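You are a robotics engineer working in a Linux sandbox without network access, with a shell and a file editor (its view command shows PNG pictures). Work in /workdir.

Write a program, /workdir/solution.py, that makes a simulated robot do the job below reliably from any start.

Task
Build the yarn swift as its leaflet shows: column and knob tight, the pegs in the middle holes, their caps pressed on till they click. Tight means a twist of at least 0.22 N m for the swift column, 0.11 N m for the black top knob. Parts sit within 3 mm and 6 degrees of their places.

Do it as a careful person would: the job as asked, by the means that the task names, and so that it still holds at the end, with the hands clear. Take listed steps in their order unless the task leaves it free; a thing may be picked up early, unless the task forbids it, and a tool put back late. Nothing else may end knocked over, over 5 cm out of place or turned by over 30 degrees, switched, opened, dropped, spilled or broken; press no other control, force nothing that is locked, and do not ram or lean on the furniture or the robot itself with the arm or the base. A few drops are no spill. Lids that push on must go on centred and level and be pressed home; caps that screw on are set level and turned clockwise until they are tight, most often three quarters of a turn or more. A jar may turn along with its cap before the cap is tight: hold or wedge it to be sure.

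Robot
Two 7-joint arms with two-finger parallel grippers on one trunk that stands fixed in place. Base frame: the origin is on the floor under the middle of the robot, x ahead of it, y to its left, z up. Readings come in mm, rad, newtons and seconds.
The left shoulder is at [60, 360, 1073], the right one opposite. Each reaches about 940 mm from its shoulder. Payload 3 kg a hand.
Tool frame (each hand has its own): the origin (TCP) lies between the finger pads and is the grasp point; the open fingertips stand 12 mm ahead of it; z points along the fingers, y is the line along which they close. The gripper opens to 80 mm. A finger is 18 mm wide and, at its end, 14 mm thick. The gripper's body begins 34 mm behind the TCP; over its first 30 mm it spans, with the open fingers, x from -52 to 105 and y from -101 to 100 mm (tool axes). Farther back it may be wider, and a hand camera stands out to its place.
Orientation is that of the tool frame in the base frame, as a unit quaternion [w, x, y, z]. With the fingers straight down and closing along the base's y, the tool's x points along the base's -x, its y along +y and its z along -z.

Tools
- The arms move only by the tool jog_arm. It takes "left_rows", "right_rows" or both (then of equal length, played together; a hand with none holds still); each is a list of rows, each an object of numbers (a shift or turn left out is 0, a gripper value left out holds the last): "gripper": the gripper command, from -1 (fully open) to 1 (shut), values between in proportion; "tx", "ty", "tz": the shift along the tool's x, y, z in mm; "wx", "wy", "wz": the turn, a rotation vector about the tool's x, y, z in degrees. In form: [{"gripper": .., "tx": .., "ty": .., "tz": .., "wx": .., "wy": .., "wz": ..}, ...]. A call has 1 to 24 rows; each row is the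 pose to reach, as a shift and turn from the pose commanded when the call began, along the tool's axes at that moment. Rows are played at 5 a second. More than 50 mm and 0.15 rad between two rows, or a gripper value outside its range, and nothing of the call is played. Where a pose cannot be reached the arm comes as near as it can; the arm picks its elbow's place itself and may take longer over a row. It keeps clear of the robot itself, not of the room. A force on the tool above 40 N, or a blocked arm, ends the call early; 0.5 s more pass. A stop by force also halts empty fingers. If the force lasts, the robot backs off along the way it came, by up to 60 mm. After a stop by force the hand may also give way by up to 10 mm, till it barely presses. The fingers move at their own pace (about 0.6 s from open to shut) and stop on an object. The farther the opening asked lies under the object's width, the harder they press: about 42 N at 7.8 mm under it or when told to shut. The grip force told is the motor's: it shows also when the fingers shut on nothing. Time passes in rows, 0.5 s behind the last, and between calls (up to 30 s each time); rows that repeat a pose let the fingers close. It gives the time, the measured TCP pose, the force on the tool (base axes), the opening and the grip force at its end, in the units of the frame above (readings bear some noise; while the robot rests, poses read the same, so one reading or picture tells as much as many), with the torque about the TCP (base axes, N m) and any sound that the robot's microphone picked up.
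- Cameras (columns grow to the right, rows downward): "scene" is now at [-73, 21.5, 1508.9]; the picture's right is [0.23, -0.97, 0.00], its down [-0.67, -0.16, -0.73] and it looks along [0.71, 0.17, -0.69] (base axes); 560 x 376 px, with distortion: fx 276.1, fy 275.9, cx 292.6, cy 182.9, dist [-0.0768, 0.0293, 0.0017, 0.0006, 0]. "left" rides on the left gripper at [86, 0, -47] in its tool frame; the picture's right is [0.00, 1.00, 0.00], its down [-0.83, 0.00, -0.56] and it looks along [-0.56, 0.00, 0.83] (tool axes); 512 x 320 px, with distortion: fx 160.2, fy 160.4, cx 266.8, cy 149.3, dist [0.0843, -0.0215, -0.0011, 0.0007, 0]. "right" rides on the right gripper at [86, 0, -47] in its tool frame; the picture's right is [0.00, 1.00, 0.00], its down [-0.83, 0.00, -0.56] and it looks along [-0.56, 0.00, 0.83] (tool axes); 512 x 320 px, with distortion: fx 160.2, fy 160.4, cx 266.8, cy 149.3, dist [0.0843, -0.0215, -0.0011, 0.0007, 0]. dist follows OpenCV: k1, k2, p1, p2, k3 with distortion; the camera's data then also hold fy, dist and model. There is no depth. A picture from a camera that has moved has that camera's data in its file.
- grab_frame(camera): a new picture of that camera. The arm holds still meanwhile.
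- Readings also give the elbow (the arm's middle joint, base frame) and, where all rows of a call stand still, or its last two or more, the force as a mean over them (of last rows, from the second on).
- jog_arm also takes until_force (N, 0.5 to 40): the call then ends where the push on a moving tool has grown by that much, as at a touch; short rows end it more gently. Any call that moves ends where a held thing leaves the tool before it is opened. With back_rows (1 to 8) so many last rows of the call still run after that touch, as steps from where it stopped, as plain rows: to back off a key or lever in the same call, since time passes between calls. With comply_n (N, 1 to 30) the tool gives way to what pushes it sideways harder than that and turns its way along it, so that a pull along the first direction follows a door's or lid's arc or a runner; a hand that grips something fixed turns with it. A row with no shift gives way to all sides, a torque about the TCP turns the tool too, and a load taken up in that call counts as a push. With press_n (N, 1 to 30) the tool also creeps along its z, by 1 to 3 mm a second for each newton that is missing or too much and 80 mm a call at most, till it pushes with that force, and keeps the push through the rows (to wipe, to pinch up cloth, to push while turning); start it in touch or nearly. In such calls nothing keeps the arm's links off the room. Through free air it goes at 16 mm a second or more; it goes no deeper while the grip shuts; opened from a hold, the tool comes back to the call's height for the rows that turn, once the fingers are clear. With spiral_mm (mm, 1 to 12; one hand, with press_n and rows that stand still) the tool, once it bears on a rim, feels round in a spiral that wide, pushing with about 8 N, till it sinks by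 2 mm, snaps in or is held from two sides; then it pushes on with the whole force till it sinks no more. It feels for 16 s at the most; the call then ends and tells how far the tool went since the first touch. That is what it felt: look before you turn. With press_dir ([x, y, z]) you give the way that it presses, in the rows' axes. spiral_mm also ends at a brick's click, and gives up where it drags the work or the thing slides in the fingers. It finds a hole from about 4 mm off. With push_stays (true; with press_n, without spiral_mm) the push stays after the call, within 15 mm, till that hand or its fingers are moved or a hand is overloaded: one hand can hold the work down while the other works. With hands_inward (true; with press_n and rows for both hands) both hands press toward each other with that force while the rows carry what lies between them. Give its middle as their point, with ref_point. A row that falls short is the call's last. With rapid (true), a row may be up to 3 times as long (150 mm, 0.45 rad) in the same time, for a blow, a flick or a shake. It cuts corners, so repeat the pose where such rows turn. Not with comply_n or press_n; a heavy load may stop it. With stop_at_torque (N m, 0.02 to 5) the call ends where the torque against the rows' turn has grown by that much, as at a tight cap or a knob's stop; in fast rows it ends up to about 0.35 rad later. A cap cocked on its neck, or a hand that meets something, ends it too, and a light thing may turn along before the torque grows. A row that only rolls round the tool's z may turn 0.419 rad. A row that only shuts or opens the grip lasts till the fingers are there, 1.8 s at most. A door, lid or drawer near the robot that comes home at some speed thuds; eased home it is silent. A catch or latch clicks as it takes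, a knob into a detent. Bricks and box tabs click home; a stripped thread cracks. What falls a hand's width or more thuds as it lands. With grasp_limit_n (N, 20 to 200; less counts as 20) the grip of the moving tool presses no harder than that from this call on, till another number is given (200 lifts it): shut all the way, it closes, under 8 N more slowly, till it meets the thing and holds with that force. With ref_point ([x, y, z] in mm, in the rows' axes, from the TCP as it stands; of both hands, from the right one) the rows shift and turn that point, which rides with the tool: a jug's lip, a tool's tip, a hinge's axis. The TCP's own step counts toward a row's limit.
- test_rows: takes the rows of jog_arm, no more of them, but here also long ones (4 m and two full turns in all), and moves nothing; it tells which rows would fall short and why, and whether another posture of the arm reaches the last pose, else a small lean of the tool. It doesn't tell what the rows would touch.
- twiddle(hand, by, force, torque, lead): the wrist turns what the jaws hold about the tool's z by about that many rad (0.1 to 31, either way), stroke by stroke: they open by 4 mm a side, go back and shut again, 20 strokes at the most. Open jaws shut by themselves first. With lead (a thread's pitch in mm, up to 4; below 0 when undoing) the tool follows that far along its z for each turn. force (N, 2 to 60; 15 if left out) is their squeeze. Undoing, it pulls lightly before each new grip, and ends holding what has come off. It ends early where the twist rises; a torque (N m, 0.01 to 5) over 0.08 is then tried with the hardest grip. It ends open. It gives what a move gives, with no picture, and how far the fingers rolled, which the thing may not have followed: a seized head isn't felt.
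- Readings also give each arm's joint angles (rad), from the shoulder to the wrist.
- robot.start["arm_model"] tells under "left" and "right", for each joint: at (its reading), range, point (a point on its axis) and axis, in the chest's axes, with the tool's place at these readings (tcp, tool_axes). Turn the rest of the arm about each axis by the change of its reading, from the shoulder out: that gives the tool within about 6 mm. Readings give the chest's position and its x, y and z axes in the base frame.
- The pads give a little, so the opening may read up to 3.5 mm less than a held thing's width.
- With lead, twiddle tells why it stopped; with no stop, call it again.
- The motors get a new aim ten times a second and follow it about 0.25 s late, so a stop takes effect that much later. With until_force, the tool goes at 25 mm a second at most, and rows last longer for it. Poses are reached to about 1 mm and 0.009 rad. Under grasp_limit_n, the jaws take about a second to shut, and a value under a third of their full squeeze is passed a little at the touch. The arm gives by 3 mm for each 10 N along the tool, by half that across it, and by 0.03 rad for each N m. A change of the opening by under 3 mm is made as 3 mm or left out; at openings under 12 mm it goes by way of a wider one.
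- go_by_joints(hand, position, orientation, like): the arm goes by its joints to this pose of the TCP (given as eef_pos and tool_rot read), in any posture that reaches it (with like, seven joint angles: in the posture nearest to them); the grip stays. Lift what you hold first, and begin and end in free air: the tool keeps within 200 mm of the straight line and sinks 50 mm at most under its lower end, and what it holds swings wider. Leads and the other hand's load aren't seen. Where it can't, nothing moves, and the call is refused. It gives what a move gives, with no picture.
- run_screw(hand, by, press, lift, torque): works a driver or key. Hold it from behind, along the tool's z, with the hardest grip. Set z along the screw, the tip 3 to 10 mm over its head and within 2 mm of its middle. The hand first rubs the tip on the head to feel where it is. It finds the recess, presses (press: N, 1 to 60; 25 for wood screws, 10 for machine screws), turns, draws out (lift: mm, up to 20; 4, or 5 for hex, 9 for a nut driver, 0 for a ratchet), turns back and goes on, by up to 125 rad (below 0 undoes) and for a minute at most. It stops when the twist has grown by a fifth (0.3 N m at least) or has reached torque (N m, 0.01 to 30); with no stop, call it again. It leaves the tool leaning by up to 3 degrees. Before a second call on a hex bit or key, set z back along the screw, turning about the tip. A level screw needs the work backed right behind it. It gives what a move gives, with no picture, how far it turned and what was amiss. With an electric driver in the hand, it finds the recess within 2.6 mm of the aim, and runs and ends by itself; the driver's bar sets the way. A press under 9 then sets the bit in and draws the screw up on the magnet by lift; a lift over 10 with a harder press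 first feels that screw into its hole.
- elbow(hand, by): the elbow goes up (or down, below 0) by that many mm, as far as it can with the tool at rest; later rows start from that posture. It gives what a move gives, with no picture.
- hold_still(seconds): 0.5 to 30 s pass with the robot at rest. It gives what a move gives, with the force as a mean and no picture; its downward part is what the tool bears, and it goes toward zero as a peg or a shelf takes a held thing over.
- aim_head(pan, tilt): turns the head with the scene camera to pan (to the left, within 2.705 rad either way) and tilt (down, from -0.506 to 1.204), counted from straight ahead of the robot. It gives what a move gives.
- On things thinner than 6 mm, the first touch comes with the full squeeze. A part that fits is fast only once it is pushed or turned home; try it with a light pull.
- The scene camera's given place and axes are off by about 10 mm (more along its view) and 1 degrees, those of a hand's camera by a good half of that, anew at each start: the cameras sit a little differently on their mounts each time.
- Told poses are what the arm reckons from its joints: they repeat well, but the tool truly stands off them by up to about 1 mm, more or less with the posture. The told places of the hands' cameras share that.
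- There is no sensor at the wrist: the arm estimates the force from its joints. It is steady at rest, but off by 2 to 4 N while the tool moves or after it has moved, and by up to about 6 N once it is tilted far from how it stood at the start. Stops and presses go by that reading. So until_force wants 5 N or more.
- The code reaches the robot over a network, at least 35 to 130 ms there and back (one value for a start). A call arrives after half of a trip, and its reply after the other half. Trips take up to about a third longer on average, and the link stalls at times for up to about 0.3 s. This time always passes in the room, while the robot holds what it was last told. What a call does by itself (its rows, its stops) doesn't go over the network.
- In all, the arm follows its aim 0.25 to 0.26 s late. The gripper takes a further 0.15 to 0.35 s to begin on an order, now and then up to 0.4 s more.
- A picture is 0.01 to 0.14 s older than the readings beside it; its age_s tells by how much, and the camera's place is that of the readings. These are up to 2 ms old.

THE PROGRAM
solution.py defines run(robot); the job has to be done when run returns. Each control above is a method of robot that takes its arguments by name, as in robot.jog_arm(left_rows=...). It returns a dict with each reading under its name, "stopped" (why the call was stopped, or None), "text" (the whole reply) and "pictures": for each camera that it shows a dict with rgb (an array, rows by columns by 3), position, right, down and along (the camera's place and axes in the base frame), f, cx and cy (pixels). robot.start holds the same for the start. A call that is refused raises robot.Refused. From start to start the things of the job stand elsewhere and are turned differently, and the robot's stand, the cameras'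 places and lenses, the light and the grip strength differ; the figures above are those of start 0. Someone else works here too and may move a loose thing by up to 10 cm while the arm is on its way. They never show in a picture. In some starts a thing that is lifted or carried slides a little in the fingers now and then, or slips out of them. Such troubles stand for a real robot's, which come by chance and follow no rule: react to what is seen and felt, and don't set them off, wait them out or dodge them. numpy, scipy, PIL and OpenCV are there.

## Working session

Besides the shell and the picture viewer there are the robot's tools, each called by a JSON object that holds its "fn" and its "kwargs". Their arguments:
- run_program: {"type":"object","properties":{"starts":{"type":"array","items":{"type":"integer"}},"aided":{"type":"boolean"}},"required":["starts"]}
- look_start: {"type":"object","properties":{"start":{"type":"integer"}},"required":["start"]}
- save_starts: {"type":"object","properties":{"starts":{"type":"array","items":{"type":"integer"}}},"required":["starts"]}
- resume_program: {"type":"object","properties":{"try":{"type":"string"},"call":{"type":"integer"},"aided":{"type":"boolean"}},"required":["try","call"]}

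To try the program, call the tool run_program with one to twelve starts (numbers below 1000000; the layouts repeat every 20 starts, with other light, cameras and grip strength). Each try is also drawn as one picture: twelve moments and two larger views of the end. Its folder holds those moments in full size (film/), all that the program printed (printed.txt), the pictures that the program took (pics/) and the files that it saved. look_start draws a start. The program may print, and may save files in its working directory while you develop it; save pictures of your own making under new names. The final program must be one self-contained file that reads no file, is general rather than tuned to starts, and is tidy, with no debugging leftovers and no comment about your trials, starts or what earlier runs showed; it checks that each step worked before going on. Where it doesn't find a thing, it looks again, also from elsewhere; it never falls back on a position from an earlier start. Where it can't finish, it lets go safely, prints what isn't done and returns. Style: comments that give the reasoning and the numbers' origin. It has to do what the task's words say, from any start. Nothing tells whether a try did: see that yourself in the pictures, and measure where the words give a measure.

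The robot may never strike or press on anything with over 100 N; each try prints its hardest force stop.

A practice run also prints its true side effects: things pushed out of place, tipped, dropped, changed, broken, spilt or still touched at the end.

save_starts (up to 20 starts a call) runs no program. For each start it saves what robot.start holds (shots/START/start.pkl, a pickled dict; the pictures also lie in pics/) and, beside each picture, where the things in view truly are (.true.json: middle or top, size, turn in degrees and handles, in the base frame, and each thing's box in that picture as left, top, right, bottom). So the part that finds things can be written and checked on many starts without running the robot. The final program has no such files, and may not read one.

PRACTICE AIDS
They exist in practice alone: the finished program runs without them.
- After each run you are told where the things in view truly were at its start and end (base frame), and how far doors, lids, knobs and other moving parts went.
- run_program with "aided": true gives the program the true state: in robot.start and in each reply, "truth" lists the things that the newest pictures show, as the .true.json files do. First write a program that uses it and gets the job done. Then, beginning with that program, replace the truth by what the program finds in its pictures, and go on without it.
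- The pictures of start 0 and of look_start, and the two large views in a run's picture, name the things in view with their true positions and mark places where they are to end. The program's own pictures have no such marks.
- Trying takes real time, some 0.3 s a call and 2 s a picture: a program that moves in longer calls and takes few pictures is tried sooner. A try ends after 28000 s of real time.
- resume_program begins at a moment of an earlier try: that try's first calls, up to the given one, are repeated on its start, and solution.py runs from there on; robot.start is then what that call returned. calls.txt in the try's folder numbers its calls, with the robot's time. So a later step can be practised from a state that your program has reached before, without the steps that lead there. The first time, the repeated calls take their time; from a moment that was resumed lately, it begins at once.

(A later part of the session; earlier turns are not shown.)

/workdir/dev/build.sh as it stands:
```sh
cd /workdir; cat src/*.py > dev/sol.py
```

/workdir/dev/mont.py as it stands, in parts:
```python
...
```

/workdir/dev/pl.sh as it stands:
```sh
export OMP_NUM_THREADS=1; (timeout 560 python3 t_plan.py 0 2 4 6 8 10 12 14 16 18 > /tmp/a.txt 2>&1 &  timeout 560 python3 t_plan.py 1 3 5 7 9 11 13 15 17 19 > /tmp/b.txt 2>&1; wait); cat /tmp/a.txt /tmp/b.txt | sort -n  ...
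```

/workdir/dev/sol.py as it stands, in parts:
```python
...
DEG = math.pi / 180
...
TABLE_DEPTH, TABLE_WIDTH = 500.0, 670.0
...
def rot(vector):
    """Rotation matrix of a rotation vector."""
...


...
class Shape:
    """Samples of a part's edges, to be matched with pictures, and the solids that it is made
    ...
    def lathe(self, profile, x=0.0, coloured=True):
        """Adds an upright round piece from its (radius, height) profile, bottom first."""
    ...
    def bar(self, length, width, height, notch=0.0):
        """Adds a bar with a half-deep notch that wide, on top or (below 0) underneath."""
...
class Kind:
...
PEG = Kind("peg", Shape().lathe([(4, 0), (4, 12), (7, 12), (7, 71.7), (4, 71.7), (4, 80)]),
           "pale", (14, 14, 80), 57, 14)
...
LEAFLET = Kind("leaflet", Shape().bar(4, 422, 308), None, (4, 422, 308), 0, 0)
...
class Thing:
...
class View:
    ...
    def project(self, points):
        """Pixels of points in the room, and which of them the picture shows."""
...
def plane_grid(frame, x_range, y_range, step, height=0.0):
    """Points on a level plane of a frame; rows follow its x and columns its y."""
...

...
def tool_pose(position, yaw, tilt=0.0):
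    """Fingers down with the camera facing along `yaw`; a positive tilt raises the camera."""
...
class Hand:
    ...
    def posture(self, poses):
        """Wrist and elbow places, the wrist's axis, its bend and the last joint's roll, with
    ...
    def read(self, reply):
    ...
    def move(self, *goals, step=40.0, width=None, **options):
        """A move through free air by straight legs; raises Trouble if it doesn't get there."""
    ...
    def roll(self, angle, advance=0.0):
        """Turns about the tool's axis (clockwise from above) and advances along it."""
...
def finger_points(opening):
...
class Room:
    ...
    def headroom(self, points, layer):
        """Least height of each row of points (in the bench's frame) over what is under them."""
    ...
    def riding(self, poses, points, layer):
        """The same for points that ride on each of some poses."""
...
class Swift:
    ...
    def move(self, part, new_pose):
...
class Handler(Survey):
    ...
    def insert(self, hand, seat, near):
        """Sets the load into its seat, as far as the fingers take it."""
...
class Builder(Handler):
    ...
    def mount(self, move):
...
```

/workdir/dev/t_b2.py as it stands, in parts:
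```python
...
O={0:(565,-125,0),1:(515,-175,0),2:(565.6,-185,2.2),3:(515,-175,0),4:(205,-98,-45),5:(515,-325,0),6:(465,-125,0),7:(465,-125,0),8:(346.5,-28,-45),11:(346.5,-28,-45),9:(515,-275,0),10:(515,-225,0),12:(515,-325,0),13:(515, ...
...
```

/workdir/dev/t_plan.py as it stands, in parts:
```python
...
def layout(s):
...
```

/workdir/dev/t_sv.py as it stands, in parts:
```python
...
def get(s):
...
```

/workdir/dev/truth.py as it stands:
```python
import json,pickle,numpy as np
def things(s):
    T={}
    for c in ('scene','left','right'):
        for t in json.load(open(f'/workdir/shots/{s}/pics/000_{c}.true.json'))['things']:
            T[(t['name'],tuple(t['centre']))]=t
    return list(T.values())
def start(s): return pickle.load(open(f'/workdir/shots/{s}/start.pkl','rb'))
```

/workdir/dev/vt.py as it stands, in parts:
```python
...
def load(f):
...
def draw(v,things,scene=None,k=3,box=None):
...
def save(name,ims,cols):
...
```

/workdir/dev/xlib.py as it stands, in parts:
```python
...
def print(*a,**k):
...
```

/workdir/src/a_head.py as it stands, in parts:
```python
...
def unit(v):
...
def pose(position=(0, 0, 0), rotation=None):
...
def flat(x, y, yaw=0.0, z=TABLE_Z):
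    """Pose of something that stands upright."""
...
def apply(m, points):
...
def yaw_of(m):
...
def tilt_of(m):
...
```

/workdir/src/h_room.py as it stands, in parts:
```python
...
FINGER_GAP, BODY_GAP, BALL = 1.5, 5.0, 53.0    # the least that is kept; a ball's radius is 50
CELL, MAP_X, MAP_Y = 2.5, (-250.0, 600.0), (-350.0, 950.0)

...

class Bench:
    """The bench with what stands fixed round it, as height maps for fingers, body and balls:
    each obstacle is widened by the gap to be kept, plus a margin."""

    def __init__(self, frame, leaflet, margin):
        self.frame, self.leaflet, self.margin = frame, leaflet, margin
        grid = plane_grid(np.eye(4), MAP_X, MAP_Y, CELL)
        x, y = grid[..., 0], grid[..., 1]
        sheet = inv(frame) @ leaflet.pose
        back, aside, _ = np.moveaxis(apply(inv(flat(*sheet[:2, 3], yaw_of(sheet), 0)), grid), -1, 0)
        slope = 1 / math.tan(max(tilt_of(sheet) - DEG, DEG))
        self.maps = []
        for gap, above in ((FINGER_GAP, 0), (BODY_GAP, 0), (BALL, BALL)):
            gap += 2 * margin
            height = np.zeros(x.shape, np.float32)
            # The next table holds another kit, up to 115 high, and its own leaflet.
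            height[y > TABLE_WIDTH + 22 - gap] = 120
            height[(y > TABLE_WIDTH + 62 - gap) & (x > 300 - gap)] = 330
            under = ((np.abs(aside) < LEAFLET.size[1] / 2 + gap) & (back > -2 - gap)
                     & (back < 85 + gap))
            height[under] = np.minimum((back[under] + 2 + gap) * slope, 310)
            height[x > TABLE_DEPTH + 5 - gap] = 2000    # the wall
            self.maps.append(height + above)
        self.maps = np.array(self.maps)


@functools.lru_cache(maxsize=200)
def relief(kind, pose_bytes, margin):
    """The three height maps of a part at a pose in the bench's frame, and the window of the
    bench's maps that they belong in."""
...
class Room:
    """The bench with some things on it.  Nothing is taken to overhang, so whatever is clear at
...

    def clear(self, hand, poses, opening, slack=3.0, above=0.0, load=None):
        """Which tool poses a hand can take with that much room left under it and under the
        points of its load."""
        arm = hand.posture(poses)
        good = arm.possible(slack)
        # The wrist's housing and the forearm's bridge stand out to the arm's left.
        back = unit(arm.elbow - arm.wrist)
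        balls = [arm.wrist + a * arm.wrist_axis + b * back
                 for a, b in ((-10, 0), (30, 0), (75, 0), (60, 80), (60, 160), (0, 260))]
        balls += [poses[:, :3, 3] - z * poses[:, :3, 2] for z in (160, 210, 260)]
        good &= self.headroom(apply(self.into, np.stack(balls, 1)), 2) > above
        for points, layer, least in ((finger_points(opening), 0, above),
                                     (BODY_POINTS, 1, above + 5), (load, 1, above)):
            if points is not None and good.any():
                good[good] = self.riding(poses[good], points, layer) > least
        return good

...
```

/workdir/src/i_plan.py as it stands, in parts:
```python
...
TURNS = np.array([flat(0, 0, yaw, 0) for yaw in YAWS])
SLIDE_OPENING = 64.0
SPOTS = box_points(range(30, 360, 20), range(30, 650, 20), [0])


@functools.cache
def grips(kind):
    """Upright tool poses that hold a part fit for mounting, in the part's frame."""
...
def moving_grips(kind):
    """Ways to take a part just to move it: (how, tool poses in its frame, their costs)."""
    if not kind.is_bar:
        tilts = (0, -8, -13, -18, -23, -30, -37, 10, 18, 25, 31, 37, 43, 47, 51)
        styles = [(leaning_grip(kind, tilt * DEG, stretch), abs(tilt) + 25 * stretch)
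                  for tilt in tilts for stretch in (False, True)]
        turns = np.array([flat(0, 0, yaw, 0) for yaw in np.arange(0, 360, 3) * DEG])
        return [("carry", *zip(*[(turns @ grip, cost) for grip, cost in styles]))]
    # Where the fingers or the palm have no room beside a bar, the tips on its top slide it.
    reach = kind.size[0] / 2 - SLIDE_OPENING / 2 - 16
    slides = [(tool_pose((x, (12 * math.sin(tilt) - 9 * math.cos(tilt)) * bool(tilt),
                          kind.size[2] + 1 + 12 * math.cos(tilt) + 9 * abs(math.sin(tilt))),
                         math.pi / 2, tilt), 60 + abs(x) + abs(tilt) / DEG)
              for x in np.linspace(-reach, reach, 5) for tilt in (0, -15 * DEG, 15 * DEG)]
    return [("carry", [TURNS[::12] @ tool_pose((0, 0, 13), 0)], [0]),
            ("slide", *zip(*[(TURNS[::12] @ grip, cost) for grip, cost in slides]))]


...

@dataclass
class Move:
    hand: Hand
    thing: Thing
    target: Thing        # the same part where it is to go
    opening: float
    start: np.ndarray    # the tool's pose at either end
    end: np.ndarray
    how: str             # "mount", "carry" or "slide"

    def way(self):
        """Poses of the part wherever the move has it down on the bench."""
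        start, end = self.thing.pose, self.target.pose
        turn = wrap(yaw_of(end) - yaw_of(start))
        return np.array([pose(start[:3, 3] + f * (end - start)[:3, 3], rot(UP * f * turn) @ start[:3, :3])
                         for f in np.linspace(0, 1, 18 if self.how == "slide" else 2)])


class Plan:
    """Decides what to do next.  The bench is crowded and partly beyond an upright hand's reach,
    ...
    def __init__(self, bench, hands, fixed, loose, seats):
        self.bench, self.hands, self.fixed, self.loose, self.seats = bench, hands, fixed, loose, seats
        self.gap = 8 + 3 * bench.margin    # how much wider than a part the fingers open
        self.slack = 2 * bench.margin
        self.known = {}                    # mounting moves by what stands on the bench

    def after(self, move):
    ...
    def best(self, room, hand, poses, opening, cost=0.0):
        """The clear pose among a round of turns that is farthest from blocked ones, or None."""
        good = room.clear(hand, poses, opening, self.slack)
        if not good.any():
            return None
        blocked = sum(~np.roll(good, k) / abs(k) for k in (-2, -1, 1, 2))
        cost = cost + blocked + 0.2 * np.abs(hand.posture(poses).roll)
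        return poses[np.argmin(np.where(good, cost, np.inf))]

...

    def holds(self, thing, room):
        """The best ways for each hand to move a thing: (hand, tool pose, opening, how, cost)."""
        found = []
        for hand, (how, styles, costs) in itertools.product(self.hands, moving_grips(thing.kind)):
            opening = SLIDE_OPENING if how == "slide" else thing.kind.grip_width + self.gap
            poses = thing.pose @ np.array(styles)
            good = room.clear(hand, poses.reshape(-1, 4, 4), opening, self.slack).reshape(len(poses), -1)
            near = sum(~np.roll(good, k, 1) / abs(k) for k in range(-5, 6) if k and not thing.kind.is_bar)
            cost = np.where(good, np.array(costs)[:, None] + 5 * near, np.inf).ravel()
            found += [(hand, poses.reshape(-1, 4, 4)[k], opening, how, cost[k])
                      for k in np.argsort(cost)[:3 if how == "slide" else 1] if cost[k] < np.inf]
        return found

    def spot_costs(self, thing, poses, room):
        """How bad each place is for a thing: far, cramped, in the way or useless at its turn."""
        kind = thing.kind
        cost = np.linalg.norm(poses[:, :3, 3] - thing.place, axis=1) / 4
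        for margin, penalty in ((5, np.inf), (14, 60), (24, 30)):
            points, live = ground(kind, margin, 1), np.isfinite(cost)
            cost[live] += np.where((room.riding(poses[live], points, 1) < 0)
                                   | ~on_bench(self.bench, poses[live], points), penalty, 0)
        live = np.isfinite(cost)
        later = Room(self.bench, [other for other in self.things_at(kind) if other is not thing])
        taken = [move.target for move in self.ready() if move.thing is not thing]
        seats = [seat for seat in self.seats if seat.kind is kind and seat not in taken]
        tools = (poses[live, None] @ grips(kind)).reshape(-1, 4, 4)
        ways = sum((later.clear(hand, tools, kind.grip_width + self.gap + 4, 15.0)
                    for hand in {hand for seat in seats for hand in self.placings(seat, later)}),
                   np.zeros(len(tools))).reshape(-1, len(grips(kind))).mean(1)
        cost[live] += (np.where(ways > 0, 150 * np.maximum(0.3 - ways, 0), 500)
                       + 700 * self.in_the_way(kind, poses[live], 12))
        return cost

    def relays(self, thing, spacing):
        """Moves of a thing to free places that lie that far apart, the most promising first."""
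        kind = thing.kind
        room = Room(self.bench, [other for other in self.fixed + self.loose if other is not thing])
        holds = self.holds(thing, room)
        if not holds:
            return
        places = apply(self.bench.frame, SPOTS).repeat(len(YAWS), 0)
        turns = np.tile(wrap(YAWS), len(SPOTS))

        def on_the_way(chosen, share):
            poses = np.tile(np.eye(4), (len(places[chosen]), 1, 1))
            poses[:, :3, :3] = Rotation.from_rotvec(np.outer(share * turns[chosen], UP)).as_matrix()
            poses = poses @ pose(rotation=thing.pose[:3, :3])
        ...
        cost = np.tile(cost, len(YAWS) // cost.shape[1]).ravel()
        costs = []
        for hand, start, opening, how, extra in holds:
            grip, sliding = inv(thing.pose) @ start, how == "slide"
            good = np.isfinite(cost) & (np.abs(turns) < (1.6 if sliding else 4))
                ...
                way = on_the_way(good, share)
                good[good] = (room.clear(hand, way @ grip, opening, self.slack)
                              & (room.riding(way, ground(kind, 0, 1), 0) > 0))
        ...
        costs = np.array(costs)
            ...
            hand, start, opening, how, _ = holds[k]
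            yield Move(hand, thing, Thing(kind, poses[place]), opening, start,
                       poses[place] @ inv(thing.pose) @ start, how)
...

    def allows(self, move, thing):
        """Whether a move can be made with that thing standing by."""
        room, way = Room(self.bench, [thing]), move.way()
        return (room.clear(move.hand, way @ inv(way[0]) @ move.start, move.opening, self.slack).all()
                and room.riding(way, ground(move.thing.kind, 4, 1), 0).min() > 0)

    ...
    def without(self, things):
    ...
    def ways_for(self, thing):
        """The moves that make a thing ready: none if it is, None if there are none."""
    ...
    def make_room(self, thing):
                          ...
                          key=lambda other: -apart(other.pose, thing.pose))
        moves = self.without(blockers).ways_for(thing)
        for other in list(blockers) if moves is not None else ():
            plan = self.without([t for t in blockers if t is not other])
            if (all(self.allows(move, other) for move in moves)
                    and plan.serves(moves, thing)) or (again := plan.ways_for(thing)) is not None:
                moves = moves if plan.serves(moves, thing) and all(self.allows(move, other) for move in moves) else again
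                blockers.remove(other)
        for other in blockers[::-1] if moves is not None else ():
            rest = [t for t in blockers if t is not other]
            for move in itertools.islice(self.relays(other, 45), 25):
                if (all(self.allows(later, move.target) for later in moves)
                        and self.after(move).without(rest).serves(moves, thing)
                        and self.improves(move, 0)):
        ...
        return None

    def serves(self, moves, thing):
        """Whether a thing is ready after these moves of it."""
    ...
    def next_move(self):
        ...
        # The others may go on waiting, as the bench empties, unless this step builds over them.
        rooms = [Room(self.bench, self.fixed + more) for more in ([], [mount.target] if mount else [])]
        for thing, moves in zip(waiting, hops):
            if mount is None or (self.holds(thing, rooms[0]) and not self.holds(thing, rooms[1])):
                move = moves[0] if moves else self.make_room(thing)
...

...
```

View /workdir/view/a.png

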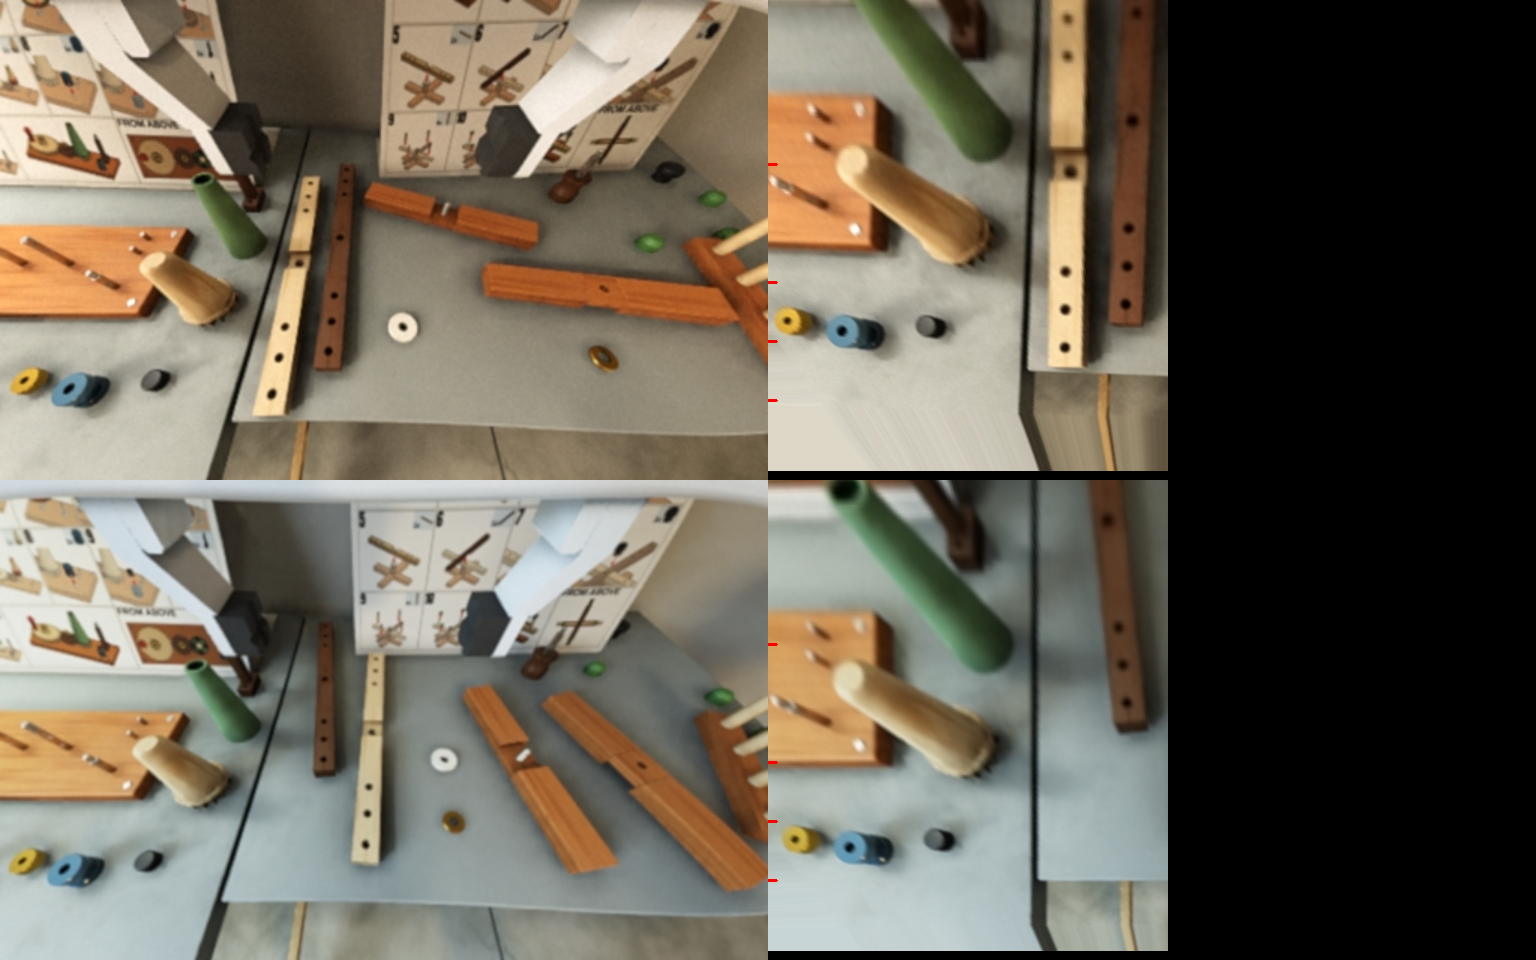

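```bash
cd /workdir && python3 - <<'E'
p='src/i_plan.py'; s=open(p).read()
s=s.replace("SLIDE_OPENING = 64.0\n","")
old=s[s.index("    # Where the fingers or the palm have no room beside a bar"):s.index("@functools.cache\ndef ground")]
new='''    # Where the hand has no room at a bar's middle, it takes it farther out.  The bar would swing
    # in such a grip, so it is dragged.
    end = kind.size[0] / 2 - 6
    drags = [(tool_pose((x, 0, kind.size[2] - 10 + 12 * math.cos(tilt) + 9 * abs(math.sin(tilt))),
                        0, tilt), 40 + abs(x) / 3 + abs(tilt) / DEG)
             for x in np.linspace(-end, end, 21) for tilt in np.array([0, -20, 20, 35]) * DEG]
    return [("carry", [TURNS[::12] @ tool_pose((0, 0, 13), 0)], [0]),
            ("drag", *zip(*[(TURNS[::12] @ grip, cost) for grip, cost in drags]))]


'''
s=s.replace(old,new)
s=s.replace('"mount", "carry" or "slide"','"mount", "carry" or "drag"').replace('self.how == "slide"','self.how == "drag"')
s=s.replace('opening = SLIDE_OPENING if how == "slide" else thing.kind.grip_width + self.gap','opening = thing.kind.grip_width + self.gap')
s=s.replace('how == "slide"','how == "drag"').replace("sliding","dragged")
s=s.replace("Thing(kind, poses[place]), opening","Thing(kind, poses[place].copy()), opening")
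s=s.replace("found += [(hand, poses.reshape(-1, 4, 4)[k], opening","found += [(hand, poses.reshape(-1, 4, 4)[k].copy(), opening")
open(p,'w').write(s)
p='src/h_room.py'; s=open(p).read()
s=s.replace('''            # The next table holds another kit, up to 115 high, and its own leaflet.
            height[y > TABLE_WIDTH + 22 - gap] = 120
''','''            # The next table holds another kit, low in front and then up to 115 high, and its
            # own leaflet.
            height[y > TABLE_WIDTH + 22 - gap] = 40
            height[(y > TABLE_WIDTH + 34 - gap) & (x > 85 - gap)] = 120
            height[(y > TABLE_WIDTH + 24 - gap) & (x > 175 - gap)] = 120
''')
open(p,'w').write(s)
E
sh dev/build.sh; cd dev; cat > t_hold.py <<'E'
from t_plan import *
for s in range(20):
    B,hands,fixed,T=layout(s); out=[]
    for t in T:
        if t.kind is PEG: continue
        res=[]
        for mg,others in ((2,T),(0,T),(2,[]),(0,[])):
            b=Bench(B.frame,B.leaflet,mg); P=Plan(b,hands,fixed,T,[]); H=P.holds(t,Room(b,fixed+[o for o in T if o is not t and (o in others or o.kind is PEG)]))
            res.append(min(H,key=lambda h:h[-1]) if H else None)
            if H: break
        r=inv(B.frame)@t.pose
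        if len(res)>1 or (res[0][3]=='drag'): out.append('%s(%d,%d):%s'%(t.kind.name[:5],*r[:2,3],['','tight','alone','alone+tight'][len(res)-1]+(' %s x%d t%d'%(res[-1][3],(inv(t.pose)@res[-1][1])[0,3],180-tilt_of(res[-1][1])/DEG) if res[-1] else ' NONE')))
    print(s,'  '.join(out),flush=True)
E
OMP_NUM_THREADS=1 python3 t_hold.py
```

```text
0 studd(204,363): drag x-22 t0  cross(143,180): drag x-113 t0  pale (192,524): drag x-15 t0  dark (220,625):tight drag x-154 t19  green(330,189):alone carry x0 t47
1 cross(159,179): drag x79 t0  dark (185,625): drag x-138 t0  green(384,89):alone carry x0 t37
2 studd(269,434): drag x0 t0  pale (188,639): drag x-154 t0  dark (222,586):tight drag x15 t0
3 cross(193,173): drag x45 t0  pale (174,537): drag x15 t0  dark (180,599): drag x-138 t0
4 cross(158,226): drag x91 t0  brass(216,644):alone carry x1 t18
5 cross(161,235): drag x11 t0  dark (275,625):alone+tight NONE  black(380,111):alone+tight carry x7 t23  green(329,285):alone carry x0 t18
6 cross(186,171): drag x45 t0  pale (200,525): drag x-61 t0  dark (183,577): drag x-30 t0
7 dark (284,604): drag x-138 t0
8 cross(212,194): drag x57 t0  pale (198,537): drag x-30 t0  dark (204,620): drag x-138 t0
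9 cross(223,186): drag x45 t0  dark (189,597): drag x92 t0  green(414,70):tight carry x-6 t47
10 cross(151,182):tight drag x114 t35  dark (210,598): drag x-61 t0
11 cross(187,187): drag x68 t0  pale (184,522): drag x-15 t0  dark (189,608): drag x-154 t0  colum(442,92):tight carry x7 t37
12 cross(145,176): drag x91 t0  brass(232,645):alone carry x0 t18  dark (191,589): drag x-46 t0  green(330,240):alone carry x0 t18
13 dark (197,603): drag x-154 t0
14 studd(225,213): drag x56 t0  dark (284,612):alone+tight NONE
15 cross(151,173): drag x79 t0  dark (178,601): drag x-77 t0
16 studd(267,341): drag x0 t0  cross(219,179):tight drag x79 t0  dark (207,594): drag x-153 t19
17 cross(231,177): drag x22 t0  pale (200,525): drag x15 t0  dark (182,613): drag x-138 t0
18 cross(194,188): drag x57 t0  dark (188,606): drag x-153 t0
19 cross(185,205): drag x102 t0  dark (301,613):alone+tight NONE
```

```bash
cd /workdir/dev && cat > t_nb.py <<'E'
from t_sv import *
from t_b2 import O
def K_(sh,size): return Kind('n',sh,None,size,0,0)
SP=K_(Shape().lathe([(24,0),(24,12),(19,14),(13,102)]),(48,48,102)); CO=K_(Shape().lathe([(22,0),(11,112)]),(44,44,112)); PO=K_(Shape().bar(24,24,105),(24,24,105))
ims=[]
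for s in map(int,sys.argv[1:]):
    Hs,S,sc,V,B,T=get(s); o=O[s%20]; fr=flat(*o[:2],o[2]*DEG); print(s,(inv(fr)@B.frame)[:2,3],yaw_of(inv(fr)@B.frame)/DEG,[apply(inv(fr),t['centre']) for v in V[:1] for t in v.truth if 'end cap' in t['name']])
    N=[Thing(SP,fr@flat(107,727,0,0)),Thing(CO,fr@flat(197,714,0,0)),Thing(PO,fr@flat(280,722,0,0)),Thing(LEAFLET,fr@pose((306,735+211,0),rot((0,12*DEG,0))))]
    for v in (V[0],V[2],V[3]):
        im=draw(v,N,k=5); c=(v.project(apply(fr,[[250,722,50]]))[0][0]*5).astype(int); x=np.clip(c[0]-320,0,im.shape[1]-640); y=np.clip(c[1]-320,0,im.shape[0]-640); ims.append(im[y:y+640,x:x+640][::-1,::-1])
save('a.png',ims,3)
E
python3 t_nb.py 125 134; python3 - <<'E'
import sys; sys.path.insert(0,'/workdir/dev')
from t_b2 import O
from vt import *
import json,glob
for s in range(20):
    o=O[s]; fr=flat(*o[:2],o[2]*DEG); r=[]
    for f in glob.glob(f'/workdir/shots/{s}/pics/*.true.json')+glob.glob(f'/workdir/shots/{s+20}/pics/*.true.json'):
        d=json.load(open(f)); d=d if isinstance(d,list) else d.get('things',[])
        r+=[apply(inv(fr),t['centre'])[:2].round() for t in d if 'end cap' in t['name']]
    print(s,r[:1],end='; ')
E
```

```text
125 [-375.61    3.89] -0.6452103730125496 []
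134 [-0.46  0.42] 0.02700149198466157 []
0 []; 1 []; 2 []; 3 []; 4 []; 5 []; 6 []; 7 []; 8 []; 9 []; 10 []; 11 []; 12 []; 13 []; 14 []; 15 []; 16 []; 17 []; 18 []; 19 []; 
```

View /workdir/view/a.png

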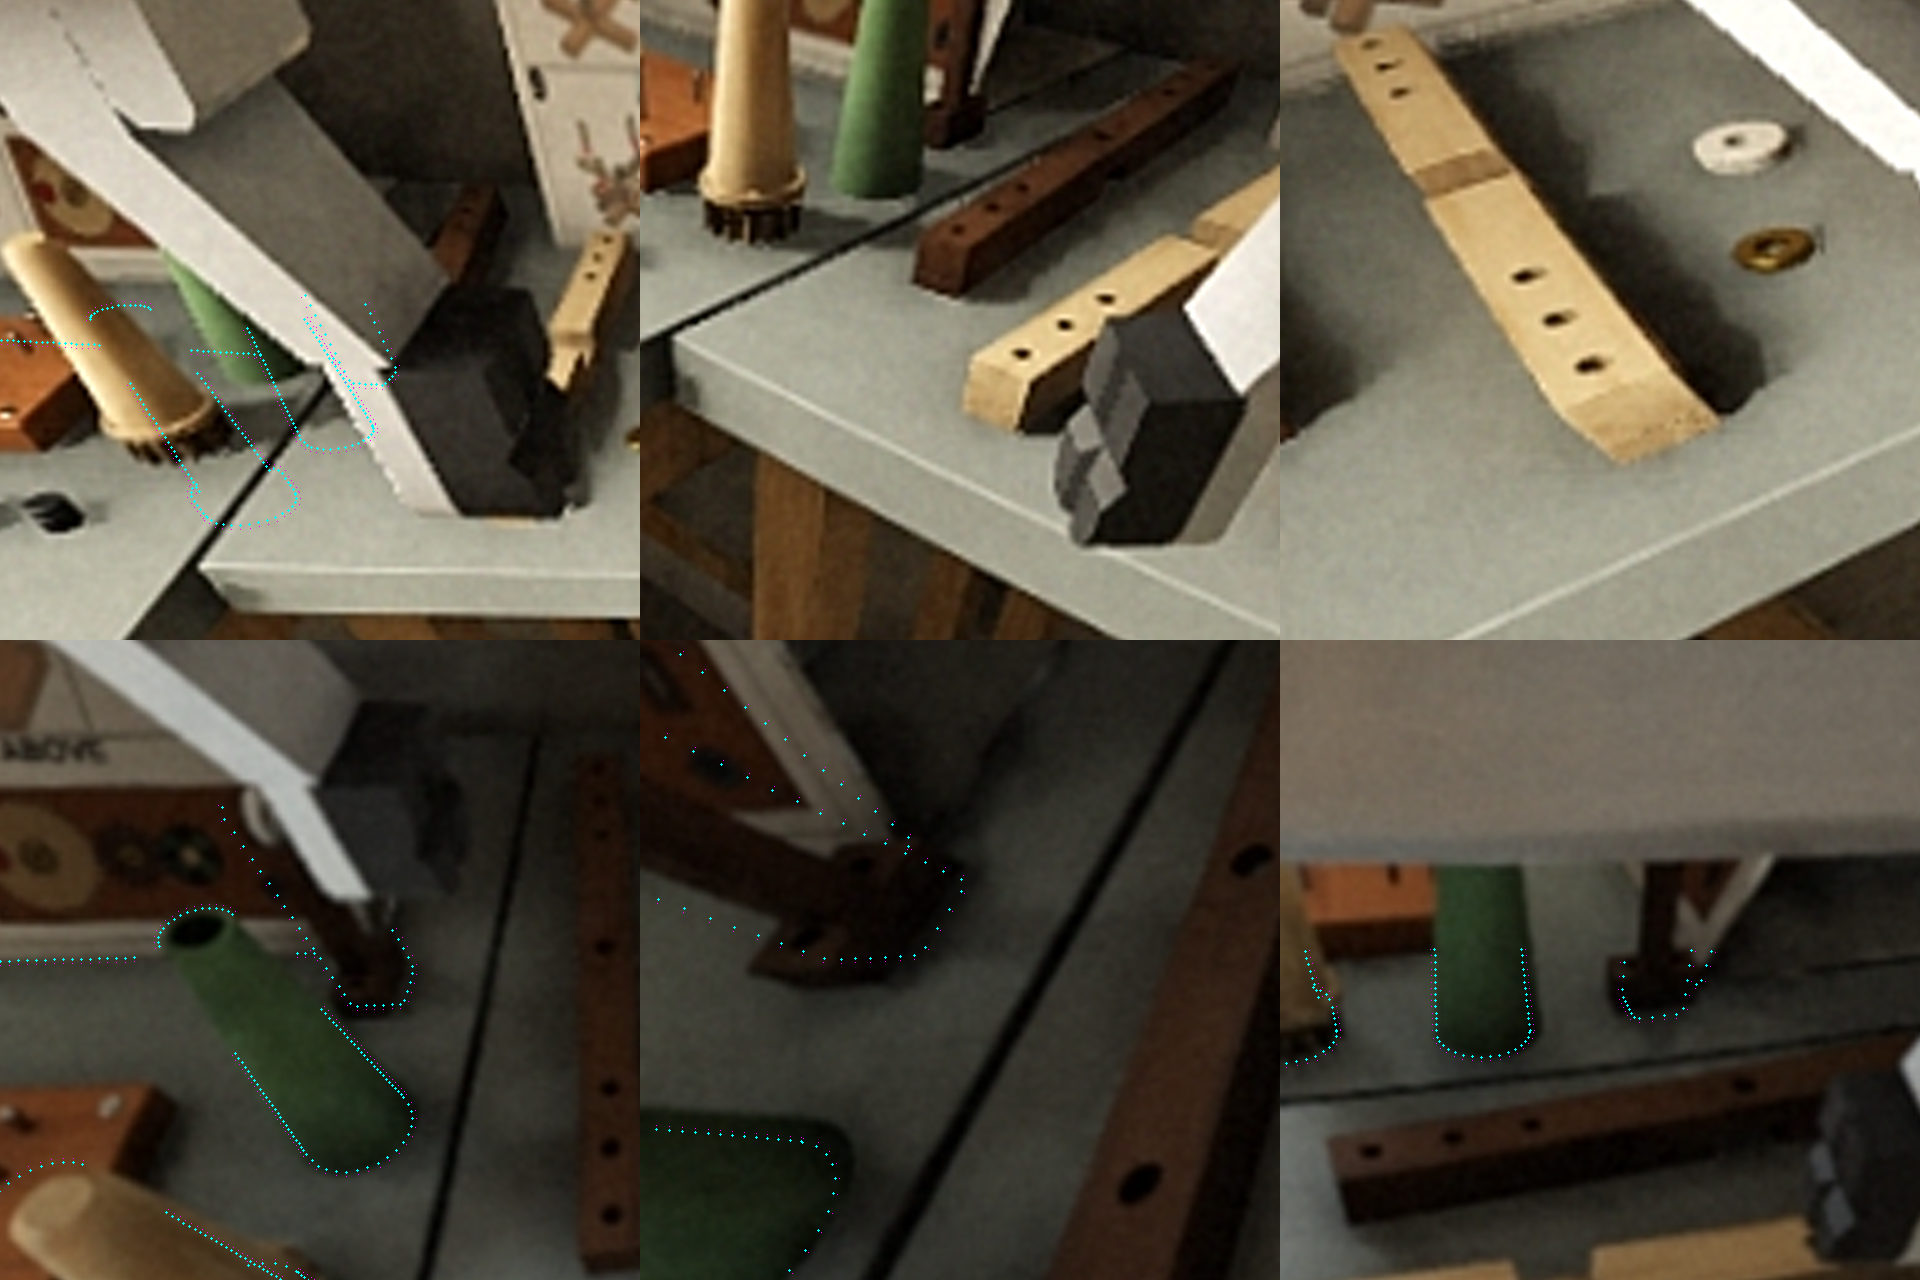

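```bash
cd /workdir && python3 - <<'E'
p='src/h_room.py'; s=open(p).read()
old=s[s.index("            # The next table holds another kit"):s.index("            under = (")]
new='''            height[y > TABLE_WIDTH + 20 - gap] = 30
            height[y > TABLE_WIDTH + 85 - gap] = 120
            for post_x, post_y, radius in NEXT_KIT:
                height[np.hypot(x - post_x, y - post_y) < radius + gap] = 120
            height[(y > NEXT_LEAFLET[1] - gap) & (x > NEXT_LEAFLET[0] - gap)] = 330
'''
s=s.replace(old,new)
s=s.replace('''CELL, MAP_X''','''# The next table holds another kit.  Its nearest tall parts (x, y, radius; up to 115 high) and the
# corner of its leaflet, measured in the bench's frame:
NEXT_KIT, NEXT_LEAFLET = ((107, 727, 20), (197, 714, 20), (278, 724, 13)), (304, 735)
CELL, MAP_X''')
open(p,'w').write(s)
E
sh dev/build.sh; cd dev; OMP_NUM_THREADS=1 python3 t_hold.py | grep -o "^[0-9]* \|dark[^)]*)[^(]*t[0-9]*\|dark[^)]*)[^(]*NONE" | tr '\n' ' '; sed -i 's/timeout 560/timeout 540/g' pl.sh; sh pl.sh
```

```text
0  dark (220,625):alone+tight NONE 1  dark (185,625): drag x-138 t0 2  dark (222,586):tight drag x-15 t0 3  dark (180,599): drag x61 t0 4  5  dark (275,625):alone+tight NONE 6  dark (183,577): drag x-30 t0 7  dark (284,604): drag x46 t0 8  dark (204,620): drag x-123 t0 9  dark (189,597): drag x46 t0 10  dark (210,598): drag x46 t0 11  dark (189,608): drag x-154 t0 12  dark (191,589): drag x-30 t0 13  dark (197,603): drag x61 t0 14  dark (284,612): drag x138 t0 15  dark (178,601): drag x-30 t0 16  dark (207,594): drag x30 t0 17  dark (182,613): drag x138 t0 18  dark (188,606): drag x61 t0 19  dark (301,613): drag x15 t0 1 17s site 150,340,0 [r colum t13 328,101>290,50][l drag dark  185,625>250,590][r black t25 278,269>210,50][r green t47 384,89>30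,30]L[l drag cross 159,179>170,250]LRLLLLRLLLLLLRL
3 26s site 135,340,150 [r colum t37 396,68>210,50][l brass 78,288>50,490][l drag cross 193,173>210,210][r green 154,267>270,110]LL[l black t8 315,283>310,390]RLL[l drag dark  180,599>250,590]LLLLLLLLLRR
5 16 NO SITE 473s
```

```bash
cd /workdir && python3 - <<'E'
p='src/h_room.py'; s=open(p).read()
old=s[s.index("class Bench:"):s.index("@functools.lru_cache(maxsize=200)")]
new='''class Bench:
    """The bench with what stands fixed round it, as height maps for fingers, body and balls:
    each obstacle is widened by the gap to be kept, plus a margin."""

    def __init__(self, frame, leaflet, margin):
        self.frame, self.leaflet, self.margin = frame, leaflet, margin
        grid = plane_grid(np.eye(4), MAP_X, MAP_Y, CELL)
        x, y = grid[..., 0], grid[..., 1]
        self.maps = np.zeros((3, *x.shape), np.float32)
        for height, gap in zip(self.maps, np.add((FINGER_GAP, BODY_GAP, BALL), 2 * margin)):
            height[y > TABLE_WIDTH + 20 - gap] = 30
            height[y > TABLE_WIDTH + 85 - gap] = 70
            for post_x, post_y, radius in NEXT_KIT:
                height[np.hypot(x - post_x, y - post_y) < radius + gap] = 120
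            for sheet in (inv(frame) @ leaflet.pose, NEXT_LEAFLET):
                local = apply(inv(flat(*sheet[:2, 3], yaw_of(sheet), 0)), grid)
                beside = np.maximum(np.abs(local[..., 1]) - LEAFLET.size[1] / 2, 0)
                back = local[..., 0] + 2 + np.sqrt(np.maximum(gap ** 2 - beside ** 2, 0))
                face = np.minimum(back / math.tan(max(tilt_of(sheet) - DEG, DEG)), 310)
                np.maximum(height, face * (beside < gap), out=height)
            height[x > TABLE_DEPTH + 5 - gap] = 2000    # the wall
        self.maps[2] += BALL

    @functools.cached_property
    def tight(self):
        return Bench(self.frame, self.leaflet, 0.0)


'''
s=s.replace(old,new)
s=s.replace('''# The next table holds another kit.  Its nearest tall parts (x, y, radius; up to 115 high) and the
# corner of its leaflet, measured in the bench's frame:
NEXT_KIT, NEXT_LEAFLET = ((107, 727, 20), (197, 714, 20), (278, 724, 13)), (304, 735)
''','''# The next table holds another kit.  Its nearest tall parts (x, y, radius; up to 115 high) and its
# leaflet, measured in the bench's frame:
NEXT_KIT = ((107, 727, 20), (197, 714, 20), (278, 724, 13))
NEXT_LEAFLET = pose((306, 946, 0), rot((0, 7 * DEG, 0)))
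''')
open(p,'w').write(s)

p='src/i_plan.py'; s=open(p).read()
old=s[s.index("    def holds(self, thing, room):"):s.index("    def spot_costs")]
new='''    def holds(self, thing, others):
        """The best ways for each hand to move a thing from among others, as (hand, tool pose,
        opening, how, cost), and the room that they fit in.  The margin is given up if need be."""
        for bench in (self.bench, self.bench.tight):
            room, found = Room(bench, [other for other in others if other is not thing]), []
            opening = opening_for(thing.kind, bench)
            for hand, (how, styles, costs) in itertools.product(self.hands, moving_grips(thing.kind)):
                poses = (thing.pose @ np.array(styles)).reshape(-1, 4, 4)
                good = room.clear(hand, poses, opening, 2 * bench.margin).reshape(len(styles), -1)
                cost = np.array(costs)[:, None] + 5 * cramped(good, 5 * (not thing.kind.is_bar))
                cost = np.where(good, cost, np.inf).ravel()
                found += [(hand, poses[k].copy(), opening, how, cost[k])
                          for k in np.argsort(cost)[:4 if how == "drag" else 1] if cost[k] < np.inf]
            if found:
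                break
        return found, room

'''
s=s.replace(old,new)
s=s.replace('''@dataclass
class Move:''','''def opening_for(kind, bench):
    return kind.grip_width + 8 + 3 * bench.margin


def cramped(good, span):
    """For each pose of a round of turns, how near the blocked ones are."""
    return sum(~np.roll(good, k, -1) / abs(k) for k in range(-span, span + 1) if k)


@dataclass
class Move:''')
s=s.replace('''        self.gap = 8 + 3 * bench.margin    # how much wider than a part the fingers open
        self.slack = 2 * bench.margin
        self.known = {}                    # mounting moves by what stands on the bench
''','''        self.known = {}    # mounting moves, by what stands on the bench
''')
s=s.replace("good = room.clear(hand, poses, opening, self.slack)\n        if not good.any():","good = room.clear(hand, poses, opening)\n        if not good.any():")
s=s.replace('''        blocked = sum(~np.roll(good, k) / abs(k) for k in (-2, -1, 1, 2))
        cost = cost + blocked + 0.2''','''        cost = cost + cramped(good, 2) + 0.2''')
s=s.replace("kind.grip_width + self.gap","opening_for(kind, self.bench)")
s=s.replace('''        room = Room(self.bench, [other for other in self.fixed + self.loose if other is not thing])
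        holds = self.holds(thing, room)
''','''        holds, room = self.holds(thing, self.fixed + self.loose)
''')
s=s.replace("room.clear(hand, way @ grip, opening, self.slack)","room.clear(hand, way @ grip, opening, 0.0)")
s=s.replace('''        room, way = Room(self.bench, [thing]), move.way()
        return (room.clear(move.hand, way @ inv(way[0]) @ move.start, move.opening, self.slack).all()''','''        room, way = Room(self.bench.tight, [thing]), move.way()
        return (room.clear(move.hand, way @ inv(way[0]) @ move.start, move.opening + 4, 0.0).all()''')
old=s[s.index("        moves = self.without(blockers).ways_for(thing)"):s.index("            rest = [t for t in blockers")]
new='''        moves = self.without(blockers).ways_for(thing)
        if moves is None:
            return None
        for other in list(blockers):
            plan = self.without([t for t in blockers if t is not other])
            still = all(self.allows(move, other) for move in moves) and plan.serves(moves, thing)
            again = moves if still else plan.ways_for(thing)
            if again is not None:
                moves = again
                blockers.remove(other)
        for other in reversed(blockers):
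'''
s=s.replace(old,new)
s=s.replace('''        rooms = [Room(self.bench, self.fixed + more) for more in ([], [mount.target] if mount else [])]
        for thing, moves in zip(waiting, hops):
            if mount is None or (self.holds(thing, rooms[0]) and not self.holds(thing, rooms[1])):''','''        for thing, moves in zip(waiting, hops):
            if mount is None or not self.holds(thing, self.fixed + [mount.target])[0]:''')
open(p,'w').write(s)
p='src/h_room.py'; s=open(p).read()
s=s.replace("def clear(self, hand, poses, opening, slack=3.0,","def clear(self, hand, poses, opening, slack=4.0,")
open(p,'w').write(s)
p='dev/t_hold.py'; s=open(p).read()
s=s.replace("for mg,others in ((2,T),(0,T),(2,[]),(0,[])):","for mg,others in ((2,T),(2,[])):").replace("H=P.holds(t,Room(b,fixed+[o for o in T if o is not t and (o in others or o.kind is PEG)]))","H,rm=P.holds(t,fixed+[o for o in T if o is not t and (o in others or o.kind is PEG)])").replace("if len(res)>1 or (res[0][3]=='drag')","if len(res)>1 or rm.bench.margin==0").replace("['','tight','alone','alone+tight'][len(res)-1]","['','alone'][len(res)-1]+' tight'*(rm.bench.margin==0)")
open(p,'w').write(s)
E
sh dev/build.sh; cd dev; OMP_NUM_THREADS=1 python3 t_hold.py | grep "("
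```

```text
0 green(330,189):alone carry x0 t47
1 green(384,89):alone carry x0 t37
2 dark (222,586): tight drag x-15 t0
5 dark (275,625):alone tight NONE  black(380,111):alone tight carry x7 t23  green(329,285):alone carry x0 t18
9 green(414,70): tight carry x-6 t47
10 cross(151,182): tight drag x114 t35
11 colum(442,92): tight carry x7 t37
12 green(330,240):alone carry x0 t18
16 cross(219,179): tight drag x79 t0
```

```bash
cd /workdir/dev && cat > t_why.py <<'E'
from t_plan import *
def why(room,hand,m,opening):
    P=m[None]; arm=hand.posture(P); back=unit(arm.elbow-arm.wrist)
    balls=[arm.wrist+a*arm.wrist_axis+b*back for a,b in ((-10,0),(30,0),(75,0),(60,80),(60,160),(0,260))]+[P[:,:3,3]-z*P[:,:3,2] for z in (160,210,260)]
    return 'slack %.0f roll %.2f bend %.2f'%(arm.slack[0],arm.roll[0],arm.bend[0]),'balls',[int(room.headroom(apply(room.into,b)[None],2)[0]) for b in balls],'fing %.0f body %.0f'%(room.riding(P,finger_points(opening),0)[0],room.riding(P,BODY_POINTS,1)[0])
if __name__=='__main__':
    B,hands,fixed,T=layout(5); t=[x for x in T if x.kind is DARK_ARM][0]; print(t.place,yaw_of(inv(B.frame)@t.pose)/DEG,yaw_of(B.frame)/DEG); room=Room(B.tight,[])
    for x in (-154,-130,45,55,65):
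        for y in (0,math.pi):
            for tilt in (0,20,35): print(x,round(y),tilt,*why(room,hands[0],t.pose@tool_pose((x,0,22),y,tilt*DEG),34))
E
python3 t_why.py
```

```text
[790. 300. 745.] 5.0 0.0
-154 0 0 slack 216 roll 1.00 bend 0.46 balls [176, 146, 56, 208, 271, 350, 129, 179, 229] fing 10 body -64
-154 0 20 slack 146 roll 0.93 bend 0.98 balls [193, 161, 69, 123, 266, 335, 119, 166, 213] fing 8 body -64
-154 0 35 slack 88 roll 0.91 bend 1.37 balls [189, 66, 63, 108, 243, 303, 100, 141, 181] fing 7 body -58
-154 3 0 slack 216 roll -2.14 bend 0.46 balls [176, 146, 56, 208, 271, 350, 129, 179, 229] fing 10 body -64
-154 3 20 slack 251 roll -2.80 bend -0.12 balls [136, 130, 124, 196, 236, 362, 119, 166, 213] fing 8 body -68
-154 3 35 slack 280 roll -2.39 bend -0.50 balls [88, 87, 56, 132, 208, 333, 100, 141, 181] fing 7 body -66
-130 0 0 slack 193 roll 0.99 bend 0.50 balls [176, 146, 56, 206, 266, 342, 129, 179, 229] fing 10 body -64
-130 0 20 slack 122 roll 0.93 bend 1.03 balls [193, 161, 69, 120, 259, 324, 119, 166, 213] fing 8 body -40
-130 0 35 slack 65 roll 0.92 bend 1.44 balls [189, 66, 62, 103, 143, 287, 100, 141, 181] fing 7 body -82
-130 3 0 slack 193 roll -2.15 bend 0.50 balls [176, 146, 56, 206, 266, 342, 129, 179, 229] fing 10 body -64
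-130 3 20 slack 215 roll -1.39 bend 0.13 balls [135, 147, 159, 222, 288, 354, 119, 166, 213] fing 8 body -73
-130 3 35 slack 258 roll -2.42 bend -0.45 balls [88, 87, 55, 130, 204, 329, 100, 141, 181] fing 7 body -82
45 0 0 slack 23 roll 0.94 bend 0.98 balls [176, 56, 56, 85, 114, 241, 129, 179, 229] fing 10 body -254
45 0 20 slack -49 roll 0.92 bend 1.60 balls [193, 71, -120, 78, 87, 190, 119, 166, 183] fing 8 body -263
45 0 35 slack -107 roll 0.92 bend 1.86 balls [189, 156, -127, -81, 80, 95, 70, 111, -1818] fing 7 body -272
45 3 0 slack 23 roll -2.20 bend 0.98 balls [176, 56, 56, 85, 114, 241, 129, 179, 229] fing 10 body -254
45 3 20 slack 79 roll -2.09 bend 0.37 balls [133, 17, 21, 68, 116, 261, 119, 166, 213] fing 8 body -73
45 3 35 slack 84 roll -1.97 bend 0.07 balls [-8, 0, 10, 58, 109, 250, 100, 141, 181] fing 7 body -82
55 0 0 slack 14 roll 0.94 bend 1.04 balls [176, 56, 56, 81, 106, 227, 129, 179, 229] fing 10 body -254
55 0 20 slack -59 roll 0.92 bend 1.60 balls [193, 161, -120, 78, 87, 190, 119, 166, 183] fing 8 body -263
55 0 35 slack -117 roll 0.92 bend 1.86 balls [189, 156, -127, -117, 80, 95, 70, 111, -1818] fing 7 body -272
55 3 0 slack 14 roll -2.20 bend 1.04 balls [176, 56, 56, 81, 106, 227, 129, 179, 229] fing 10 body -254
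55 3 20 slack 70 roll -2.10 bend 0.40 balls [133, 16, 20, 66, 112, 255, 119, 166, 213] fing 8 body -73
55 3 35 slack 80 roll -1.93 bend 0.07 balls [-14, -4, 5, 53, 104, 244, 100, 141, 181] fing 7 body -82
65 0 0 slack 4 roll 0.94 bend 1.13 balls [176, 56, 56, 74, 93, 206, 129, 179, 229] fing 10 body -254
65 0 20 slack -69 roll 0.92 bend 1.60 balls [193, 161, -120, 78, 87, 190, 119, 136, 183] fing 8 body -263
65 0 35 slack -127 roll 0.92 bend 1.86 balls [189, 156, -126, -117, 80, 95, 70, -1858, -1818] fing 7 body -272
65 3 0 slack 4 roll -2.20 bend 1.13 balls [176, 56, 56, 74, 93, 206, 129, 179, 229] fing 10 body -254
65 3 20 slack 60 roll -2.11 bend 0.43 balls [133, 16, 20, 63, 108, 248, 119, 166, 213] fing 8 body -249
65 3 35 slack 84 roll -1.61 bend 0.09 balls [58, -16, 1, 48, 102, 236, 100, 141, 181] fing 7 body -82
```

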